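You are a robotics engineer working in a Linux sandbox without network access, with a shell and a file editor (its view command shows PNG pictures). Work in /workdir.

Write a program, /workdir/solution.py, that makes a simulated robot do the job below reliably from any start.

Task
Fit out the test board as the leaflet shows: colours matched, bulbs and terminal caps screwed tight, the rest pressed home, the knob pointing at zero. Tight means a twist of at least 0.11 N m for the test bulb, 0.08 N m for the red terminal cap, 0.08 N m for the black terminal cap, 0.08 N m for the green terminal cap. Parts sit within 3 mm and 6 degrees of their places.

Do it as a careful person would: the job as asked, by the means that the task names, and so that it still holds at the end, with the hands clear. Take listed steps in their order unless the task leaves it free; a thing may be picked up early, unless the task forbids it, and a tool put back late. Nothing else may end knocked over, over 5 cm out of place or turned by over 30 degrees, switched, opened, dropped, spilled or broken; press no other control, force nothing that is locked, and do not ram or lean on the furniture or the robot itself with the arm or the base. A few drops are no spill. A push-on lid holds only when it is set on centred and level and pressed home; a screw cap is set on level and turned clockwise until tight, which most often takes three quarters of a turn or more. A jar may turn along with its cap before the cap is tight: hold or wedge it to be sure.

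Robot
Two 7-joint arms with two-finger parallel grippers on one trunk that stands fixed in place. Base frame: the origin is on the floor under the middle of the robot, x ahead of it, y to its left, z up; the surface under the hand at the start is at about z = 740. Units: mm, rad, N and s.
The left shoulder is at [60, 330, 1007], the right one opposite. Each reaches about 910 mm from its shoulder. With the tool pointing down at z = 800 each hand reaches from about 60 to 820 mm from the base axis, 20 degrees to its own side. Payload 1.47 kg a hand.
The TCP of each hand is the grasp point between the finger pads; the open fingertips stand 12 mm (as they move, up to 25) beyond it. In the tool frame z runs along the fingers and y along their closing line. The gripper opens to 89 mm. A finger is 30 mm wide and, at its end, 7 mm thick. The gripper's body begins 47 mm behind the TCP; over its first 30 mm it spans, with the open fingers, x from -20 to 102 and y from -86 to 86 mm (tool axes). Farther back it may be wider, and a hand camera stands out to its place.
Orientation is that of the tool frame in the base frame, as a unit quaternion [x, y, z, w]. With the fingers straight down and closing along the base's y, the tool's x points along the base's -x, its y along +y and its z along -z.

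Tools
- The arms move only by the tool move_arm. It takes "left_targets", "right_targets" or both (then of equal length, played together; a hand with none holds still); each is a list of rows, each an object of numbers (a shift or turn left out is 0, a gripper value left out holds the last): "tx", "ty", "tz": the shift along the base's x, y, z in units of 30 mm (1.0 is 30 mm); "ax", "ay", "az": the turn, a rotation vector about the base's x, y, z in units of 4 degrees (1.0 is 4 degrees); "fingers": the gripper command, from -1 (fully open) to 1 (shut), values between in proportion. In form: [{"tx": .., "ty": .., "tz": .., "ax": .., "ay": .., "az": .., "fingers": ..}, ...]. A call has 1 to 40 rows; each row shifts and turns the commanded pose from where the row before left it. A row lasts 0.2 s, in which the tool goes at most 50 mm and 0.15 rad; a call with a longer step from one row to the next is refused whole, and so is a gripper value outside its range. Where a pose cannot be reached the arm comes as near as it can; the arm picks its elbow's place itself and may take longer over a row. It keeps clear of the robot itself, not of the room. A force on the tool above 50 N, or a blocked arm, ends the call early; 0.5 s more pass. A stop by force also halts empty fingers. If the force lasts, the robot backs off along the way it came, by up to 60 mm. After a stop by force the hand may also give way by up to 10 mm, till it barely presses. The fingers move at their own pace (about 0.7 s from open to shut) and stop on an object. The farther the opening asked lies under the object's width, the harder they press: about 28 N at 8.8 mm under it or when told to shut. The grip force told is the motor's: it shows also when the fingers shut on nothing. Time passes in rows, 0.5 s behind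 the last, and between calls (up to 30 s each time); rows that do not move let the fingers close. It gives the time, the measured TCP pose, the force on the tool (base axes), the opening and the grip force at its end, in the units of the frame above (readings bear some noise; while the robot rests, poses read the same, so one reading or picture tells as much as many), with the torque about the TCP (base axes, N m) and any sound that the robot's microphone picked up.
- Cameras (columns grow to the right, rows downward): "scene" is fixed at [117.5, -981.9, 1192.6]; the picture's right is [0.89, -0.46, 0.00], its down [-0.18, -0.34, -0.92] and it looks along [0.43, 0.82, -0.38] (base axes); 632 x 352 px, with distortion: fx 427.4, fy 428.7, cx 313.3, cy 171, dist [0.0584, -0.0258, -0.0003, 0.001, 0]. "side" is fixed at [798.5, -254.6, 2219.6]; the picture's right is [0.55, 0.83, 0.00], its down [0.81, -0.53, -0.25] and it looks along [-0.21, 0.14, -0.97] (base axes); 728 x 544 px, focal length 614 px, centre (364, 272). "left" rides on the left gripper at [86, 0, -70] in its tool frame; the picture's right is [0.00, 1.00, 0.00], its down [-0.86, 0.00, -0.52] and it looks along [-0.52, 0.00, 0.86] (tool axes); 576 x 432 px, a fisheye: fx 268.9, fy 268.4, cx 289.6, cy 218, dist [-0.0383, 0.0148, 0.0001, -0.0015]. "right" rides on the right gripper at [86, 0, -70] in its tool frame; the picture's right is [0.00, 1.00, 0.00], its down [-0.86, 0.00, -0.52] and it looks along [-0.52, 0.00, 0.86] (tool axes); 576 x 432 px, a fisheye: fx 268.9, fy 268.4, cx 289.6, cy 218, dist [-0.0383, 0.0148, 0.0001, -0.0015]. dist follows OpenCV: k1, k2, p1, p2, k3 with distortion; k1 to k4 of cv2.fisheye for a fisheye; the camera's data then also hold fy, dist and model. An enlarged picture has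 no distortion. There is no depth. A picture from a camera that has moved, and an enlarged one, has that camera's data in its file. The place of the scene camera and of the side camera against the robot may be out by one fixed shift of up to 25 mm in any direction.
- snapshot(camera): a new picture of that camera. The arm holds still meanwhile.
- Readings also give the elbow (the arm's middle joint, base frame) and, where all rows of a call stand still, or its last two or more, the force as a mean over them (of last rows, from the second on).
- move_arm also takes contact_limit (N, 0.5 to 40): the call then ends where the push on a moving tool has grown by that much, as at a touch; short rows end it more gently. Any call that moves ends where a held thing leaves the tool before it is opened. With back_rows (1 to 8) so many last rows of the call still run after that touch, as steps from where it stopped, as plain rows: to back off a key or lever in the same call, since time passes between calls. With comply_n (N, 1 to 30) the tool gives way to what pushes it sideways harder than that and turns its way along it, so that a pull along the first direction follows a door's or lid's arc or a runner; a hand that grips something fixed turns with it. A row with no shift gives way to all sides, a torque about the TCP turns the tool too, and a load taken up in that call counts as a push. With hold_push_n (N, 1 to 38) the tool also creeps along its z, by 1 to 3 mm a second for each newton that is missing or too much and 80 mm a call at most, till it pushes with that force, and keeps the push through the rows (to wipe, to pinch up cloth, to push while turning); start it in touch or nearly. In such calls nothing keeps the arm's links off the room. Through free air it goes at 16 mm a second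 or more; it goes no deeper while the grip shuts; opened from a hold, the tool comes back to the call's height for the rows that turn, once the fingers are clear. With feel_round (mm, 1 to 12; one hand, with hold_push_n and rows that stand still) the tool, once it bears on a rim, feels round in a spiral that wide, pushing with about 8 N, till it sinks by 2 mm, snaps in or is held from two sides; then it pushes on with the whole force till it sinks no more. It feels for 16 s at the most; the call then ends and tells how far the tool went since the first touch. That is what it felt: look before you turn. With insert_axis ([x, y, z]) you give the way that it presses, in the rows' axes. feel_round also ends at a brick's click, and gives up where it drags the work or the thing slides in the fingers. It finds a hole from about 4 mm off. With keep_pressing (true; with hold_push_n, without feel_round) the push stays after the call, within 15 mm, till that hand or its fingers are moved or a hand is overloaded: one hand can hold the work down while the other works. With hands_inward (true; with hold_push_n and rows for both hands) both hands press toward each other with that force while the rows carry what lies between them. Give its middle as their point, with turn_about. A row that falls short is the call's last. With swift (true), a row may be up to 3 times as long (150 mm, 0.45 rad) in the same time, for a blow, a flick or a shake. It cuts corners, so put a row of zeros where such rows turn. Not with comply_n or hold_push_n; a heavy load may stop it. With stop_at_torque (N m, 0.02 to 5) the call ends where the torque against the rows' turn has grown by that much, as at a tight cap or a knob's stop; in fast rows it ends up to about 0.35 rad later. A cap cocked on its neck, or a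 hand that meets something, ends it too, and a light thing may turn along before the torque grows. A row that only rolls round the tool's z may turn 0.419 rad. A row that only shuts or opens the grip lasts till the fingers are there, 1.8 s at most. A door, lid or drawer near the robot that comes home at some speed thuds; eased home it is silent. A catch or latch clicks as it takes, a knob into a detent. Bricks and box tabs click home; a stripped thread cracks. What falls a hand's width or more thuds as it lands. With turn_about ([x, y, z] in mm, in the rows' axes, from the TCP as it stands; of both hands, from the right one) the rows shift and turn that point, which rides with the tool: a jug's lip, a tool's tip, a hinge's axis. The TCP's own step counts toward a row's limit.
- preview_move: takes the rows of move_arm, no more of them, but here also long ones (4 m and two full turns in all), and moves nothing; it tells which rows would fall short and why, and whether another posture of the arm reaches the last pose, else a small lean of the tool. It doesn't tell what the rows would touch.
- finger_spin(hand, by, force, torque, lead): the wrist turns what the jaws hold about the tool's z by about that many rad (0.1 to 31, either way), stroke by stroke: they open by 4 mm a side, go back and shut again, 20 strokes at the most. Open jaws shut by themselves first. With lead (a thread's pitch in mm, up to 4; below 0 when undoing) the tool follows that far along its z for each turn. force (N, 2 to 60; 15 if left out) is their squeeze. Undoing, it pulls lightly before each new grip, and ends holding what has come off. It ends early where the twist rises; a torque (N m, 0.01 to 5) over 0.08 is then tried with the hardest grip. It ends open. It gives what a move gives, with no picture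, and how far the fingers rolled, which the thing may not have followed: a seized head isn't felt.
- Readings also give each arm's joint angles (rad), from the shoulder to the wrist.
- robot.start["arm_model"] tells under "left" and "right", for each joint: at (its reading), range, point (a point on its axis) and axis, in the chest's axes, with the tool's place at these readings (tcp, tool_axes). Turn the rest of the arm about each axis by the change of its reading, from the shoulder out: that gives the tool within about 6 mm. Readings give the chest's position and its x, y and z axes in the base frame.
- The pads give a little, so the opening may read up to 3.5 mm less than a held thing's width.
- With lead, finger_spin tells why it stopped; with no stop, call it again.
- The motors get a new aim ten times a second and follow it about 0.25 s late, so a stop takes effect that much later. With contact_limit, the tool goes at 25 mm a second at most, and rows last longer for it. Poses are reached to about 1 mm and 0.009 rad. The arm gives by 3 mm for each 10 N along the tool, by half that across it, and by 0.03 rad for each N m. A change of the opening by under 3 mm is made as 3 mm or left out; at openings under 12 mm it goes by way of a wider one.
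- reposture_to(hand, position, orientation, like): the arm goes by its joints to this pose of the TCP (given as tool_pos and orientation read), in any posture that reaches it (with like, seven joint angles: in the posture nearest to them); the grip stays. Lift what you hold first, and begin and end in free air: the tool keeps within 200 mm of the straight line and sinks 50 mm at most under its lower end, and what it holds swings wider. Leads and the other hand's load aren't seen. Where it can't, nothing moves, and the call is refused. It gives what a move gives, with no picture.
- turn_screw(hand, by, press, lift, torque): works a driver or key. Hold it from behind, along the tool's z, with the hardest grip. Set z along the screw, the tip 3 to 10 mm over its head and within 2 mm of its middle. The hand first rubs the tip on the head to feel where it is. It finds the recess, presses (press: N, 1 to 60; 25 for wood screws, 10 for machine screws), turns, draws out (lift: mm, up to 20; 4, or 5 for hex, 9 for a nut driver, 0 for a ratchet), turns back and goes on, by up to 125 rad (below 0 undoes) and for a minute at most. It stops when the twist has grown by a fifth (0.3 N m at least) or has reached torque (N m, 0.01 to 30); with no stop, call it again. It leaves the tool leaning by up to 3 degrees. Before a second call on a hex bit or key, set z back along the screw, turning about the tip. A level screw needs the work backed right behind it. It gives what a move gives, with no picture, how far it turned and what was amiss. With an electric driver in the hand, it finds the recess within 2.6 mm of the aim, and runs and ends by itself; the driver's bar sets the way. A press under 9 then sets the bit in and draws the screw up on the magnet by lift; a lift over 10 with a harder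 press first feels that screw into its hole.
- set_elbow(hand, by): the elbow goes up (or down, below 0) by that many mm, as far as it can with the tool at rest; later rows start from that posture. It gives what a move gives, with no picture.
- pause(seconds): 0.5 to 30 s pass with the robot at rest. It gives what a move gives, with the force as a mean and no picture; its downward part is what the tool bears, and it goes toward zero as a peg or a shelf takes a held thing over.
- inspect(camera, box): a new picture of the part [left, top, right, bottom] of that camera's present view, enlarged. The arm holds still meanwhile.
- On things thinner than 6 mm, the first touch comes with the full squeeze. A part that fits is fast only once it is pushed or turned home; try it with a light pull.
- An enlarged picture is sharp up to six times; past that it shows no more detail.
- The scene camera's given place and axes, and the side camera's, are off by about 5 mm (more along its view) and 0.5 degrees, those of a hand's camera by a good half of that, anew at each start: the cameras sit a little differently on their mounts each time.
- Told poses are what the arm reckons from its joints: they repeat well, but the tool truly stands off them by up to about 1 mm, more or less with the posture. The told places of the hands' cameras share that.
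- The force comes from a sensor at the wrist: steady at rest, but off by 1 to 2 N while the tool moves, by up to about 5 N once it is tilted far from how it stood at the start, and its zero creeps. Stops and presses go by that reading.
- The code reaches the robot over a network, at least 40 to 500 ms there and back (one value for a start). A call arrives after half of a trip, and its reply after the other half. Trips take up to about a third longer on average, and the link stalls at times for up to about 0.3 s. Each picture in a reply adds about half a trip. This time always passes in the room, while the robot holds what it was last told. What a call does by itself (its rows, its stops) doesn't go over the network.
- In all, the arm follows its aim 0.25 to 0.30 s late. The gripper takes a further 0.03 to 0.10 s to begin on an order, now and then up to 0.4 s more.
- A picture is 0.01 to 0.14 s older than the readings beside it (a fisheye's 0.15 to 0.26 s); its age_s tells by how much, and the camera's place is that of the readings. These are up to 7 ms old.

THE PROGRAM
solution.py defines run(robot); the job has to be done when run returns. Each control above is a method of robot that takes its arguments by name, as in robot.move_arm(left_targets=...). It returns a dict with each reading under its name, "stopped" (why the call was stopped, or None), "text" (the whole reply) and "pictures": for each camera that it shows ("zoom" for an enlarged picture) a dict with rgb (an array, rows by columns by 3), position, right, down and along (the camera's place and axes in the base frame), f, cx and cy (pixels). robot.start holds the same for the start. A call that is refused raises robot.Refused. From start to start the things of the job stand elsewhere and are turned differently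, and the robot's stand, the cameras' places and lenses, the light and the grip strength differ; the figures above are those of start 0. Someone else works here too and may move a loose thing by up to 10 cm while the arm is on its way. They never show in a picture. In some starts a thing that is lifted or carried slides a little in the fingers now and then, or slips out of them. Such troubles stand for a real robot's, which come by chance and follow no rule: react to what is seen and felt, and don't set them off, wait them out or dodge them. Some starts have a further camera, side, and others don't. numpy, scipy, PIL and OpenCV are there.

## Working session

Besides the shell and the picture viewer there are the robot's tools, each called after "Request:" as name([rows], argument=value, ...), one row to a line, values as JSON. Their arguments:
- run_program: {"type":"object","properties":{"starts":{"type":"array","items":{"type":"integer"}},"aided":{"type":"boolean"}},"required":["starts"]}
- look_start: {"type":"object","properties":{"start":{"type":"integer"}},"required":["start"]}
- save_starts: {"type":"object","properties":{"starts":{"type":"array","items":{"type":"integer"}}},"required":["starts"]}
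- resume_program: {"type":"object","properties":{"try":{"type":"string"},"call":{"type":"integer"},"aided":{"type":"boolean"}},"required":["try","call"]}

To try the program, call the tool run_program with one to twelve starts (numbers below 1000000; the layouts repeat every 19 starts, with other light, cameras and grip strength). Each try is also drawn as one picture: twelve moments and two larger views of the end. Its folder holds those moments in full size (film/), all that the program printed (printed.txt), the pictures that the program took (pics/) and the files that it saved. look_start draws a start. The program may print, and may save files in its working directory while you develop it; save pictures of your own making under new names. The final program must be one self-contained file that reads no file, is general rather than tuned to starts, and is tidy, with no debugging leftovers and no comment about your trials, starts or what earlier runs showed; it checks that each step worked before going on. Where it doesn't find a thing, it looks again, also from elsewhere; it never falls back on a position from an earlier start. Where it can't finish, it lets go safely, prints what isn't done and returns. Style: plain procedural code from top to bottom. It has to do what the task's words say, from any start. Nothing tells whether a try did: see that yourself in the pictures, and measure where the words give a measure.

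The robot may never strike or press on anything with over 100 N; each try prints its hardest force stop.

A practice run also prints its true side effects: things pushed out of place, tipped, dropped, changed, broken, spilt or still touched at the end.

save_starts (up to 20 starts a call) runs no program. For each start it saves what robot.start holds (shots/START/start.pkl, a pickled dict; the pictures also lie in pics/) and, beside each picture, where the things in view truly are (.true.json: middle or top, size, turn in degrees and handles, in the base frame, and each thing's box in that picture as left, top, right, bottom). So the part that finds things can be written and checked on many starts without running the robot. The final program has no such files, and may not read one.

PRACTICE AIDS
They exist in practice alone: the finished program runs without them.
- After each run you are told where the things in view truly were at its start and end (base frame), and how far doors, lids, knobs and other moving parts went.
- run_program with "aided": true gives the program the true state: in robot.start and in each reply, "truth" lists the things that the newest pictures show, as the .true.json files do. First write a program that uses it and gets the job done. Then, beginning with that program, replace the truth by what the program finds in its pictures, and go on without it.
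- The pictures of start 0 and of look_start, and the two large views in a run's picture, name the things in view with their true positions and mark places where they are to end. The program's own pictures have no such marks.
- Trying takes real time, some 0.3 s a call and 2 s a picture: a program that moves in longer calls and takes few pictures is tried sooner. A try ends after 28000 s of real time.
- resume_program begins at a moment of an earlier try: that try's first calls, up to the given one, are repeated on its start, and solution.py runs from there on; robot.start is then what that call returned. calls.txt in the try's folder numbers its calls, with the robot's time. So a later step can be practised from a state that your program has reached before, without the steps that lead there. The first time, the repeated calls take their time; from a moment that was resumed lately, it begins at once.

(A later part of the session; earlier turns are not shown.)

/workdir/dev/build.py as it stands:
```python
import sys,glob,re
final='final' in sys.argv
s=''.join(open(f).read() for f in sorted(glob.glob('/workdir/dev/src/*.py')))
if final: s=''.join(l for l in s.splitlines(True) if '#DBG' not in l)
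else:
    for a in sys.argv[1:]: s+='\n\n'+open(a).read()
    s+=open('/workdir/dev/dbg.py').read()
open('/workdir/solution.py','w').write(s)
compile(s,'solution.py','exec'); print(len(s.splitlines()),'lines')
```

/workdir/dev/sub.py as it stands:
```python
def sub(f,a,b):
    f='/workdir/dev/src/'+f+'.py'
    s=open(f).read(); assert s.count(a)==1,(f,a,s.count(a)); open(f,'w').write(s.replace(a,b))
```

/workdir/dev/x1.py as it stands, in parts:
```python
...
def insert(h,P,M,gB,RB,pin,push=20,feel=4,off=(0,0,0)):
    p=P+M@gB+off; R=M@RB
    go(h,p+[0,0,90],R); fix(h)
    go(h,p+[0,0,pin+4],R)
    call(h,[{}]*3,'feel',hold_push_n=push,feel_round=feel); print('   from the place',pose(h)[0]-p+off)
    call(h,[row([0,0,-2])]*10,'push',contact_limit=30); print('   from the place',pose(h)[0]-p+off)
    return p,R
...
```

```bash
cd /workdir && cat dev/src/a_base.py dev/src/e_scene.py
```

```text
"""Fits out the test board: fuses, bulbs, capacitors, links, knob, lenses, terminal caps.

The hand cameras survey the table and are trued up on the holes of the board. A part that stands
upright is taken from above. A part that lies is picked up by one hand and passed to the other,
which takes it along its axis. What is out of reach for that is first laid down somewhere better,
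and what sticks in a rack is rocked loose while the other hand holds the rack down.
Lengths are in mm, poses are 4 x 4 matrices in the base frame.
"""
import re
from contextlib import suppress
from functools import lru_cache
from itertools import islice, product
from types import SimpleNamespace

import cv2
import numpy as np
from scipy.optimize import least_squares, linear_sum_assignment
from scipy.spatial import ConvexHull
from scipy.spatial.distance import cdist
from scipy.spatial.transform import Rotation

HANDS = ("left", "right")
OTHER = {"left": "right", "right": "left"}
SIDE = {"left": 1, "right": -1}
X, Y, Z = np.eye(3)
OPEN = 89.0

world = SimpleNamespace()  # the robot, its last readings and all that is known of the table


class Setback(Exception):
    """A step did not work out; its part has to be looked for and tried again."""


# ---------------------------------------------------------------- poses

def unit(v):
    v = np.asarray(v, float)
    return v / np.maximum(np.linalg.norm(v, axis=-1, keepdims=True), 1e-9)


def heading(degrees):
    return np.array([np.cos(np.radians(degrees)), np.sin(np.radians(degrees)), 0.0])


def pose(rotation=np.eye(3), position=(0, 0, 0)):
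    result = np.eye(4)
    result[:3, :3], result[:3, 3] = rotation, position
    return result


def shift(vector):
    return pose(position=vector)


def turn(axis, degrees):
    return pose(Rotation.from_rotvec(np.radians(degrees) * np.asarray(axis, float)).as_matrix())


def frame(x, z, position=(0, 0, 0)):
    """The pose with this z axis whose x axis is nearest to the given one."""
    z = unit(z)
    y = unit(np.cross(z, x))
    return pose(np.column_stack([np.cross(y, z), y, z]), position)


def inverse(a):
    return pose(a[:3, :3].T, -a[:3, :3].T @ a[:3, 3])


def apply(a, points):
    return np.asarray(points, float) @ a[:3, :3].T + a[:3, 3]


def twist(a, b):
    """The rotation vector that turns pose a into pose b."""
    return Rotation.from_matrix(b[:3, :3] @ a[:3, :3].T).as_rotvec()


def apart(a, b):
    """Distance in mm and angle in degrees between two poses."""
    return np.linalg.norm(a[:3, 3] - b[:3, 3]), np.degrees(np.linalg.norm(twist(a, b)))


def close(a, b, distance, degrees):
    return bool(np.less(apart(a, b), (distance, degrees)).all())


# ---------------------------------------------------------------- the arms

SHOULDER = {"left": np.array([60.0, 330, 1007]), "right": np.array([60.0, -330, 1007])}
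UPPER_ARM = np.array([52.5, 0, 293])
FOREARM = np.array([-77.5, 0, 342.5])
WRIST = np.array([-76.0, 0, 247])
JOINT_RANGE = np.array([[-2.95, 2.95], [-1.92, 1.95], [-2.95, 2.95], [0.2, 2.9],
                        [-2.95, 2.95], [-1.55, 3.0], [-2.95, 2.95]])
FLANGE_TO_TOOL = np.diag([-1.0, -1, 1])


def rotations(axis, angles):
    angles = np.asarray(angles, float)
    result = np.zeros(angles.shape + (3, 3))
    i, j = (axis + 1) % 3, (axis + 2) % 3
    result[..., axis, axis] = 1
    result[..., i, i] = result[..., j, j] = np.cos(angles)
    result[..., j, i], result[..., i, j] = np.sin(angles), -np.sin(angles)
    return result


def elbow_and_wrist(hand, q):
    sign = -SIDE[hand]
    upper = rotations(2, sign * q[..., 0]) @ rotations(1, q[..., 1]) @ rotations(2, sign * q[..., 2])
    elbow = SHOULDER[hand] + upper @ UPPER_ARM
    return elbow, elbow + upper @ rotations(1, q[..., 3]) @ FOREARM


def tool_at(hand, q):
    links = [rotations(1, angle) if k % 2 else rotations(2, -SIDE[hand] * angle) for k, angle in enumerate(q)]
    link6 = np.linalg.multi_dot(links[:6])
    return pose(link6 @ links[6] @ FLANGE_TO_TOOL, elbow_and_wrist(hand, q)[1] + link6 @ WRIST)


def wrap(angle):
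    return (angle + np.pi) % (2 * np.pi) - np.pi


def postures(hand, goal):
    """All joint angles that reach a tool pose, sampled along the last joint."""
    sign = -SIDE[hand]
    q7 = np.arange(-2.8, 2.8, 0.025)
    link6 = goal[:3, :3] @ FLANGE_TO_TOOL @ rotations(2, -sign * q7)
    reach = goal[:3, 3] - link6 @ WRIST - SHOULDER[hand]
    upper, fore = np.linalg.norm(UPPER_ARM), np.linalg.norm(FOREARM)
    cosine = ((reach ** 2).sum(1) - upper ** 2 - fore ** 2) / (2 * upper * fore)
    q4 = np.arccos(np.clip(cosine, -1, 1)) + np.arctan2(*UPPER_ARM[::2]) - np.arctan2(*FOREARM[::2])
    in4 = rotations(1, -q4) @ UPPER_ARM + FOREARM
    in6 = np.einsum("nji,nj->ni", link6, reach)
    sine = -in6[:, 1] / in4[:, 0]
    possible = (np.abs(cosine) < 0.98) & (np.abs(sine) < 1)
    q7, q4, in4, in6, sine, link6 = (a[possible] for a in (q7, q4, in4, in6, sine, link6))
    found = []
    for q5 in (np.arcsin(sine), wrap(np.pi - np.arcsin(sine))):
        q6 = wrap(np.arctan2(in4[:, 0] * np.cos(q5), in4[:, 2]) - np.arctan2(in6[:, 0], in6[:, 2]))
        link3 = link6 @ rotations(1, -q6) @ rotations(2, -q5) @ rotations(1, -q4)
        for way in (1, -1):
            q1 = np.arctan2(way * link3[:, 1, 2], way * link3[:, 0, 2])
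            q2 = way * np.arccos(np.clip(link3[:, 2, 2], -1, 1))
            q3 = np.arctan2(way * link3[:, 2, 1], -way * link3[:, 2, 0])
            found.append(np.column_stack([sign * q1, q2, sign * q3, q4, sign * q5, q6, q7]))
    q = np.vstack(found)
    return q[((q > JOINT_RANGE[:, 0]) & (q < JOINT_RANGE[:, 1])).all(1)]


def strain(q):
    """How awkward a posture is: twisted links, a wound-up or straight wrist, a stretched arm."""
    return (0.6 * q[..., 2] ** 2 + 0.3 * q[..., 4] ** 2 + 4 * np.maximum(np.abs(q[..., 6]) - 2.3, 0) ** 2
            + 3 * np.maximum(0.9 - q[..., 3], 0) ** 2)


def posture(hand, goal, near=None):
    """The easiest joint angles, with the elbow up, that reach a tool pose; None if there are none."""
    if np.linalg.norm(apply(goal, -WRIST[2] * Z) - SHOULDER[hand]) > 725:
        return None
    q = postures(hand, goal)
    if near is not None:
        q = q[np.abs(q[:, 6] - near[6]) < 1.5]
    if not len(q):
        return None
    cost = strain(q) - elbow_and_wrist(hand, q)[0][:, 2] / 150
    return q[cost.argmin()] if strain(q[cost.argmin()]) < 2.2 else None


# ---------------------------------------------------------------- colours

# Bounds of log(red / green), log(green / blue) and log brightness.
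COLOURS = {"table": ((0.2, 0.56), (-0.05, 0.23), (0, 9)),
           "cream": ((-0.06, 0.12), (0.09, 0.3), (4.7, 9)),
           "wood": ((-0.06, 0.42), (0.22, 0.7), (0, 9)),
           "black": ((-0.16, 0.19), (-0.16, 0.19), (0, 4.9)),
           "white": ((-0.15, 0.18), (-0.15, 0.18), (4.55, 9)),
           "metal": ((-0.16, 0.2), (-0.16, 0.19), (0, 9)),
           "brass": ((-0.05, 0.55), (0.24, 2), (0, 9)),
           "red": ((0.56, 3), (-0.1, 0.42), (0, 9)),
           "orange": ((0.12, 1.2), (0.4, 3), (0, 9)),
           "yellow": ((-0.15, 0.24), (0.43, 3), (0, 9)),
           "green": ((-3, -0.22), (0.15, 2), (0, 9)),
           "blue": ((-2, -0.1), (-2, -0.12), (0, 9))}
TABLE_TONE = (0.37, 0.09)


def tones(view, rgb):
    red, green, blue = np.moveaxis(np.log(rgb[..., :3] + np.float32(4)), -1, 0)
    cast = world.cast[view.hand]
    return np.stack([red - green - cast[0], green - blue - cast[1], (red + green + blue) / 3], -1)


def likeness(tone, colour):
    """From 1, well within the colour's bounds, to -1, well outside them."""
    low, high = np.float32(COLOURS[colour]).T
    inside = np.minimum(tone - low, high - tone) / np.float32([0.05, 0.05, 0.15])
    return np.clip(np.minimum(np.minimum(inside[..., 0], inside[..., 1]), inside[..., 2]), -1, 1)


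def balance_colours(views):
    """Measures each camera's colour cast on the table top."""
    for hand in HANDS:
        world.cast[hand] = (0.0, 0.0)
        tone = np.vstack([tones(v, v.rgb[::8, ::8]).reshape(-1, 3) for v in views if v.hand == hand])
        world.cast[hand] = (np.median(tone[likeness(tone, "table") > 0, :2], axis=0) - TABLE_TONE).tolist()


def overhead(view, image, corner, shape, step, level):
    """A view's image laid onto a level grid whose rows run along x; NaN where it shows nothing."""
    lens = np.array([[view.f, 0, view.centre[0]], [0, view.f, view.centre[1]], [0, 0, 1]])
    grid = np.array([[0, step, corner[0]], [step, 0, corner[1]], [0, 0, level], [0, 0, 1]])
    return cv2.warpPerspective(np.float32(image), lens @ inverse(eye(view))[:3] @ grid, shape[::-1],
                               flags=cv2.INTER_LINEAR | cv2.WARP_INVERSE_MAP, borderValue=(np.nan,) * 4)


def mosaic(views, images, level, combine=np.add):
    """The views' images over the whole map: their mean, or their least or greatest; -1 where none shows."""
    total, count = np.zeros(MAP_SHAPE, np.float32), np.zeros(MAP_SHAPE, np.float32)
    for view, image in zip(views, images):
        layer = overhead(view, image, MAP_CORNER, MAP_SHAPE, CELL, level)
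        shown = np.isfinite(layer)
        total = np.where(shown, np.where(count > 0, combine(total, layer), layer), total)
        count += shown
    return np.where(count > 0, total / (np.maximum(count, 1) if combine is np.add else 1), -1)


def colour_mosaic(views, colour, level, combine=np.add):
    return mosaic(views, (likeness(tones(v, v.rgb), colour) for v in views), level, combine)


def patches(mask, least_area):
    """The connected patches of a map, largest first, each as its points' x and y."""
    count, labels, stats, _ = cv2.connectedComponentsWithStats(np.uint8(mask))
    return [np.float32(MAP_CORNER + CELL * np.argwhere(labels == k))
            for k in sorted(range(1, count), key=lambda k: -stats[k, 4]) if stats[k, 4] * CELL ** 2 >= least_area]


def paint(image, points, value):
    """Fills the convex hull of points given as column and row."""
    hull = cv2.convexHull(np.int32(np.clip(points, -8000, 8000) * 16))
    return cv2.fillConvexPoly(image, hull, value, shift=4)


def footprint(points):
    return paint(np.zeros(MAP_SHAPE, np.uint8), (points[:, 1::-1] - MAP_CORNER[::-1]) / CELL, 1) > 0


def opened(mask, size):
    return cv2.morphologyEx(np.uint8(mask), cv2.MORPH_OPEN, np.ones((size, size))) > 0


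# ---------------------------------------------------------------- the board and the cameras

def peak(score):
    """Where a map is highest, to a fraction of a cell."""
    i, j = np.add(np.unravel_index(score[1:-1, 1:-1].argmax(), np.subtract(score.shape, 2)), 1)
    return [i, j] + np.clip([(a - c) / (2 * min(a + c - 2 * b, -1e-9))
                             for a, b, c in (score[i - 1:i + 2, j], score[i, j - 1:j + 2])], -1, 1)


def best_rectangle(image, half, yaws):
    """The rectangle of this half size within which a map is highest and round which it is lowest: how well it
    matches, from -1 to 1, its turn and its pose."""
    options = []
    for yaw in yaws:
        pattern = np.zeros((240, 240), np.float32)
        for grow, value in ((14, -1), (0, 1)):
            corners = apply(turn(Z, yaw), box(*np.outer(np.add(half, grow), (-1, 1)), (0,)))
            paint(pattern, corners[:, 1::-1] / CELL + 120, value)
        score = cv2.matchTemplate(np.float32(image), pattern / np.abs(pattern).sum(), cv2.TM_CCORR)
        options.append((score.max(), yaw, shift([*MAP_CORNER + CELL * (peak(score) + 120), 0]) @ turn(Z, yaw)))
    return max(options)


def find_board(views):
    """Roughly, by its cream face."""
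    level = world.table + BOARD_HEIGHT
    face = best_rectangle(colour_mosaic(views, "cream", level), np.subtract(BOARD_HALF, 6), range(-20, 21, 2))
    world.board = shift(level * Z) @ face[2]


def find_holes(view, reach):
    """The board's empty holes in a view, as their numbers and pixels."""
    step, places, scores = 0.25, apply(world.board, HOLES), {}
    pattern = -np.float32(np.clip(2.2 - step * np.hypot(*np.mgrid[-18:19, -18:19]), 0, 0.4))
    count = int(reach / step)
    grey = view.rgb.mean(2)
    for number, place in enumerate(places):
        patch = overhead(view, grey, place[:2] - step * (count + 18), (2 * count + 37,) * 2, step, place[2])
        if np.isfinite(patch).all():
            scores[number] = cv2.matchTemplate(patch, pattern, cv2.TM_CCOEFF_NORMED)
    if len(scores) < 8:
        return [], []
    near = np.hypot(*(np.moveaxis(np.indices((2 * count + 1,) * 2), 0, -1) - peak(sum(scores.values()))).T).T < 8
    numbers = [n for n, score in scores.items() if score[near].max() > 0.6]
    spots = [places[n] + [*(step * (peak(np.where(near, scores[n], -1)) - count)), 0] for n in numbers]
    return numbers, project(view, np.reshape(spots, (-1, 3)))


def small_move(change):
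    """The pose for three shifts in mm and a rotation vector in degrees."""
    return pose(Rotation.from_rotvec(np.radians(change[3:])).as_matrix(), change[:3])


def true_up(views):
    """Fits the board's pose and the cameras' mounting errors to the holes; the arms may stand a little off."""
    rough, values = world.board, np.zeros(16)
    for reach in (10, 4):
        seen = [(view, *find_holes(view, reach)) for view in views]
        seen = [sight for sight in seen if len(sight[1]) >= 8]
        if min(sum(sight[0].hand == hand for sight in seen) for hand in HANDS) < 2:
            return False

        def misfit(values):
            world.board = rough @ small_move(np.r_[values[:3], 0, 0, values[3]])
            world.mount_error = {"left": small_move(values[4:10]), "right": small_move(values[10:16])}
            pixels = [(project(view, apply(world.board, HOLES[numbers]) + off) - spots).ravel() / 0.4
                      for (view, numbers, spots), off in zip(seen, values[16:].reshape(-1, 3))]
            return np.concatenate(pixels + [values[16:] / 0.4, values[2:3] / 0.7,
                                            values[4:16] / np.tile([3, 3, 3, 0.4, 0.4, 0.4], 2)])

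        fit = least_squares(misfit, np.r_[values[:16], np.zeros(3 * len(seen))], loss="soft_l1", max_nfev=30)
        values, error = fit.x, np.median(np.abs(misfit(fit.x)))
        log("true_up", len(seen), sum(len(s[1]) for s in seen), error, world.board[:3, 3], values[3:16], np.abs(values[16:]).max())  #DBG
    world.table = world.board[2, 3] - BOARD_HEIGHT
    return error < 1.5


# ---------------------------------------------------------------- the other fixtures

RACK_HEIGHT = 16.0
RACK_HALVES = ((140, 80), (37, 60))
LEAFLET_HEIGHT = 275.0
LEAFLET_SLOPE = 2.2


def find_racks(views, room):
    """The wooden racks within a part of the map, each as its corners, below and above in turn."""
    wood, racks = np.where(room, colour_mosaic(views, "wood", world.table + RACK_HEIGHT - 1), -1), []
    for half in RACK_HALVES:
        yaw = best_rectangle(wood, half, range(-90, 90, 9))[1]
        share, _, place = best_rectangle(wood, half, yaw + np.arange(-5.25, 5.3, 0.75))
        log("  rack", float(share), float(_))  #DBG
        if share > 0.2:
            corners = np.multiply(half, [(-1, -1), (-1, 1), (1, 1), (1, -1)])
            racks.append(apply(place, [(x, y, world.table + z) for x, y in corners for z in (0, RACK_HEIGHT)]))
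            wood[footprint(racks[-1])] = -1
    return racks


def find_leaflet(views, on_table):
    """The ends of the leaflet's foot: the straight near edge of the large white patch, left end last."""
    white = colour_mosaic(views, "white", world.table, np.maximum) > 0
    bare = colour_mosaic(views, "table", world.table, np.maximum) > 0
    x = MAP_CORNER[0] + CELL * np.arange(MAP_SHAPE[0])[:, None]
    found = patches(opened(white & ~bare & on_table & (x > world.board[0, 3] + 120), 5), 15000)
    if not found:
        return None
    front = np.array([(found[0][found[0][:, 1] == y, 0].min(), y) for y in np.unique(found[0][:, 1])])
    lines = [np.polyfit(*front[[k, k + 40]].T[::-1], 1) for k in range(0, len(front) - 40, 3)]
    on_line = max((np.abs(np.polyval(line, front[:, 1]) - front[:, 0]) < 3 for line in lines), key=np.sum)
    line = np.polyfit(*front[on_line].T[::-1], 1)
    return np.array([[np.polyval(line, y), y, world.table] for y in front[on_line, 1][[0, -1]]])


def map_fixtures(views):
    """Finds the table's edges, the racks and the leaflet, and draws them and the board into the map of heights."""
    table = patches(opened(colour_mosaic(views, "table", world.table) > 0.3, 5), 3000)
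    (near, right), (far, left) = np.percentile(np.vstack(table), [0.02, 99.98], axis=0)
    world.table_top = box((near, far), (right, left), (world.table,))
    on_table = footprint(world.table_top)
    world.clutter = [(colour, apply(world.board, body)) for colour, body in BOARD_BODIES]
    room = on_table & ~footprint(apply(world.board, box((-121, 121), (-191, 191), (0,))))
    ground = np.moveaxis(np.indices(MAP_SHAPE), 0, -1) * CELL + MAP_CORNER
    fixtures = np.where(ground[..., 0] > far - 10, world.table + 900, world.table)
    foot = find_leaflet(views, on_table)
    if foot is not None:
        along, width = unit(foot[1] - foot[0]), np.linalg.norm(foot[1] - foot[0])
        leaflet = frame(np.cross(along, Z), Z, foot[0])
        back, across = np.moveaxis((ground - foot[0, :2]) @ leaflet[:2, :2], -1, 0)
        covered = (back > -2) & (across > -4) & (across < width + 4)
        rise = np.clip(LEAFLET_SLOPE * (back + 4), 0, LEAFLET_HEIGHT)
        fixtures = np.maximum(fixtures, world.table + covered * rise)
        sheet = [(-2, 0), (LEAFLET_HEIGHT / LEAFLET_SLOPE, LEAFLET_HEIGHT), (230, LEAFLET_HEIGHT), (230, 0)]
        world.clutter.append(("white", apply(leaflet, [(x, y, z) for x, z in sheet for y in (-4, width + 4)])))
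        room &= ~covered
    world.racks = find_racks(views, room)
    for body in [apply(world.board, body) for _, body in BOARD_BODIES] + world.racks:
        fixtures = np.maximum(fixtures, footprint(body) * body[:, 2].max())
    world.fixtures = np.float32(fixtures)
    log("table", near, far, right, left, "leaflet", None if foot is None else foot[:, :2].ravel(), "racks", [np.r_[r.mean(0)[:2], np.ptp(r, axis=0)[:2]] for r in world.racks])  #DBG
    redraw()


def get_bearings():
    """Surveys the table, finds the board, trues up the cameras on it and maps the fixtures. Gives the views."""
    views = survey()
    balance_colours(views)
    find_board(views)
    map_fixtures(views)
    close_ups = []
    for distance in (200, 250):
        holes = apply(world.board, HOLES.mean(0))
        for hand in HANDS[::-1]:
            outward = unit((holes - SHOULDER[hand]) * [1, 1, 0])
            for yaw, lean in ((-110, 0 * Z), (-40, 0.5 * np.cross(outward, Z)), (0, 0.5 * outward), (110, 0 * Z)):
                close_ups.append(look(holes, 105, distance, lean - Z, [hand], yaw))
            rest(hand)
        if true_up(views + [view for view in close_ups if view is not None]):
            map_fixtures(views)
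            return views
    raise Setback("the board was not found")
```

```bash
cd /workdir && grep -n "def load_scene" -A32 dev/topview.py; grep -n -B12 -A12 "own rest" /tmp/dry18.txt | cut -c1-200; grep -n "own rest" -B25 -A10 dev/src/i_work.py
```

```text
4:def load_scene(n):
5-    d=pickle.load(open(f'/workdir/dev/scene{n}.pkl','rb'))
6-    for k,v in d['world'].items(): setattr(W,k,v)
7-    K={k.name:k for k in S.KINDS}
8-    W.parts=[S.SimpleNamespace(kind=K[a],pose=p,grip={},done=False,setbacks=0) for a,p in d['parts']]; W.held=dict.fromkeys(S.HANDS); W.steps=list(S.STEPS); W.failed_grasps=[]; W.to_look_at=[]; S.redraw()
9-def top(n,step=1.3):
10-    V=views(RUN[n])[:24]; load_scene(n); corner=np.array([190.,-680]); shape=(int(760/step),int(1360/step))
11-    best=np.full(shape,1e9); im=np.zeros(shape+(3,),np.uint8); g=np.moveaxis(np.indices(shape),0,-1)*step+corner
12-    for v in V:
13-        a=S.overhead(v,v.rgb,corner,shape,step,748); d=np.linalg.norm(g-S.eye(v)[:2,3],axis=-1); d[~np.isfinite(a[...,0])]=1e9
14-        m=d<best; im[m]=a[m]; best[m]=d[m]
15-    for p in W.parts:
16-        c=(S.middle(p)[:2]-corner)/step; cv2.circle(im,(int(c[1]),int(c[0])),int(p.kind.radius/step+3),(0,255,255),1)
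17-    return im[::-1,::-1]
18-if __name__=='__main__':
19-    mont([top(int(n)) for n in sys.argv[1:]],2,'/workdir/pics/a.png')
1-[0 0] PICK link left rough [876.11 300.45 745.92] cost 23.45 z [ 0.46 -0.2  -0.87] w 23.34 41.34
2-[1 1] swing left [833.67 323.78 829.08] dq [-1.47  1.44  0.95 -0.98  0.64 -0.78  1.77]
3-[3 4]   hover link fit 1.00 1.00 moved [0. 0. 0.] [0. 0. 0.]
4-[4 9]    > move_arm left {'contact_limit': 5} [863.36 310.56 772.79] F [0.0, 0.0, 0.0] w 41.34 
5-[6 11]   grip link left 1 fit 1.00 foot moved [-0.  0. -0.] turned [0. 0. 0.] 
6-[6 11] PUT link left [459.92   5.45 746.06] z [ 0.39 -0.31 -0.87]
7-[6 11] swing left [452.19  22.98 849.23] dq [ 0.72 -0.98 -0.09  1.6  -0.16 -0.69  0.55]
8-[8 15]   grip link left 1 fit 1.00 foot moved [-0.  0. -0.] turned [0. 0. 0.] 
9-[9 20]    > move_arm left {'contact_limit': 4} [452.19  22.98 770.93] F [0.0, 0.0, 0.0] w 23.34 
10:[11 23] SETBACK the link had to be left to find its own rest 
11-[12 24] swing right [ 363.09 -542.22 1007.  ] dq [-1.12 -0.27 -0.02  0.36  0.   -0.09  2.62]
12-[19 34] PICK fuse right carry [ 519.78 -214.83  752.12] cost 21.10 z [-0.02  0.1  -1.  ] w 54.00 72.00
13-[20 35] swing right [ 521.01 -221.08  830.25] dq [ 0.76  0.57  0.05 -0.08  0.14 -0.49  1.47]
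14-[22 39]   hover fuse fit 1.00 1.00 moved [0. 0. 0.] [0. 0. 0.]
15-[23 43]    > move_arm right {'contact_limit': 5} [ 519.76 -214.71  765.58] F [0.0, 0.0, 0.0] w 72.00 
16-[25 45]   grip fuse right 1 fit 1.00 foot moved [ 0.  0. -0.] turned [0. 0. 0.] 
17-[25 45] PUT fuse right [ 464.85 -176.94  753.7 ] z [ 0.05 -0.09 -0.99]
18-[25 45] swing right [ 462.03 -172.05  820.31] dq [ 0.23 -0.11 -0.03  0.17 -0.32 -0.07 -3.02]
19-[27 49]   grip fuse right 1 fit 1.00 foot moved [ 0.  0. -0.] turned [0. 0. 0.] 
20-[28 54]    > move_arm right {'contact_limit': 4} [ 462.03 -172.05  763.31] F [0.0, 0.0, 0.0] w 54.00 
21-[30 57] PICK fuse left side [ 462.   -172.    751.84] cost 11.89 z [ 0.15 -0.27 -0.95] w 54.00 72.00
22-[31 58] swing right [ 363.09 -542.22 1007.  ] dq [-1.12 -0.46  0.09 -0.1   0.16  0.57  1.55]
268-
269-def put_down(hand):
270-    """Lays a hand's part on the bare table, where it is easy to take again."""
271-    part = world.held[hand]
272-    check_grip(hand, [hand])
273-    holding = part.kind, hand, part.grip[hand], part.width, tool(hand)[:3, 3]
274-    steady = None if part.setbacks > 4 or part.use == "rough" else better_place(*holding)
275-    own = any_place(*holding) if steady is None else steady
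276-    log("PUT", part.kind.name, hand, own[:3, 3], "z", (own @ inverse(part.grip[hand]))[:3, 2])  #DBG
277-    doubt = 2 * part.kind.radius * (part.use == "rough")
278-    travel(hand, shift((55 + doubt / 2) * Z) @ own @ inverse(part.grip[hand]))
279-    check_grip(hand, [hand])
280-    now, wanted = (apply(there, part.kind.corners)[:, 2].min() for there in (tool(hand) @ part.grip[hand], own))
281-    place = shift((wanted - now - 2) * Z) @ tool(hand)
282-    # A part that has swivelled in the fingers touches early, but gives way at a second touch.
283-    down = any(approach(hand, place, -Z, limit=4, slowly=7) < short for short in (10, 10, 10, 10 + doubt))
284-    check_held(hand)
285-    if not down:
286-        withdraw(hand, 50 * Z)
287-        part.use = "rough"
288-        world.to_look_at.append(np.r_[apply(own, part.kind.middle)[:2], world.table])
289-        raise Setback("something is in the way of the " + part.kind.name)
290-    let_go(hand, part.width + 16, own)
291-    withdraw(hand, 20 * Z - 40 * place[:3, 2])
292-    if steady is None:
293:        lose(part, middle(part), "had to be left to find its own rest")
294-
295-
296-# ---------------------------------------------------------------- from hand to hand
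297-
298-MEETING_SPOTS = box(range(350, 640, 40), range(-400, 401, 50), (110, 145, 180))  # heights over the table
299-
300-
301-def presented(giver):
302-    """A held part's pose in its hand, rolled so that its x points where the hand that holds it sideways is."""
303-    part, grip = world.held[giver], world.held[giver].grip[giver]
```

```bash
cd /workdir && python3 - <<'E'
import sys; sys.path.insert(0,'/workdir/dev')
from sub import sub
sub('e_scene','RACK_HALVES = ((140, 80), (37, 60))','RACK_HALVES = ((140.5, 80.5), (37.5, 60.5))')
E
python3 dev/build.py final && python3 dev/lint.py; grep -n "log(\|event(\|DBG\|open(" solution.py; cp solution.py dev/final_057.py; rm -rf dev/src_057; cp -r dev/src dev/src_057
```

```text
2433 lines
unused top: ['run']
twice: []
attrs never read: set()
2434 lines; longest 120 over 120: 0
726 # Bounds of log(red / green), log(green / blue) and log brightness.
743     red, green, blue = np.moveaxis(np.log(rgb[..., :3] + np.float32(4)), -1, 0)
726:# Bounds of log(red / green), log(green / blue) and log brightness.
743:    red, green, blue = np.moveaxis(np.log(rgb[..., :3] + np.float32(4)), -1, 0)
```

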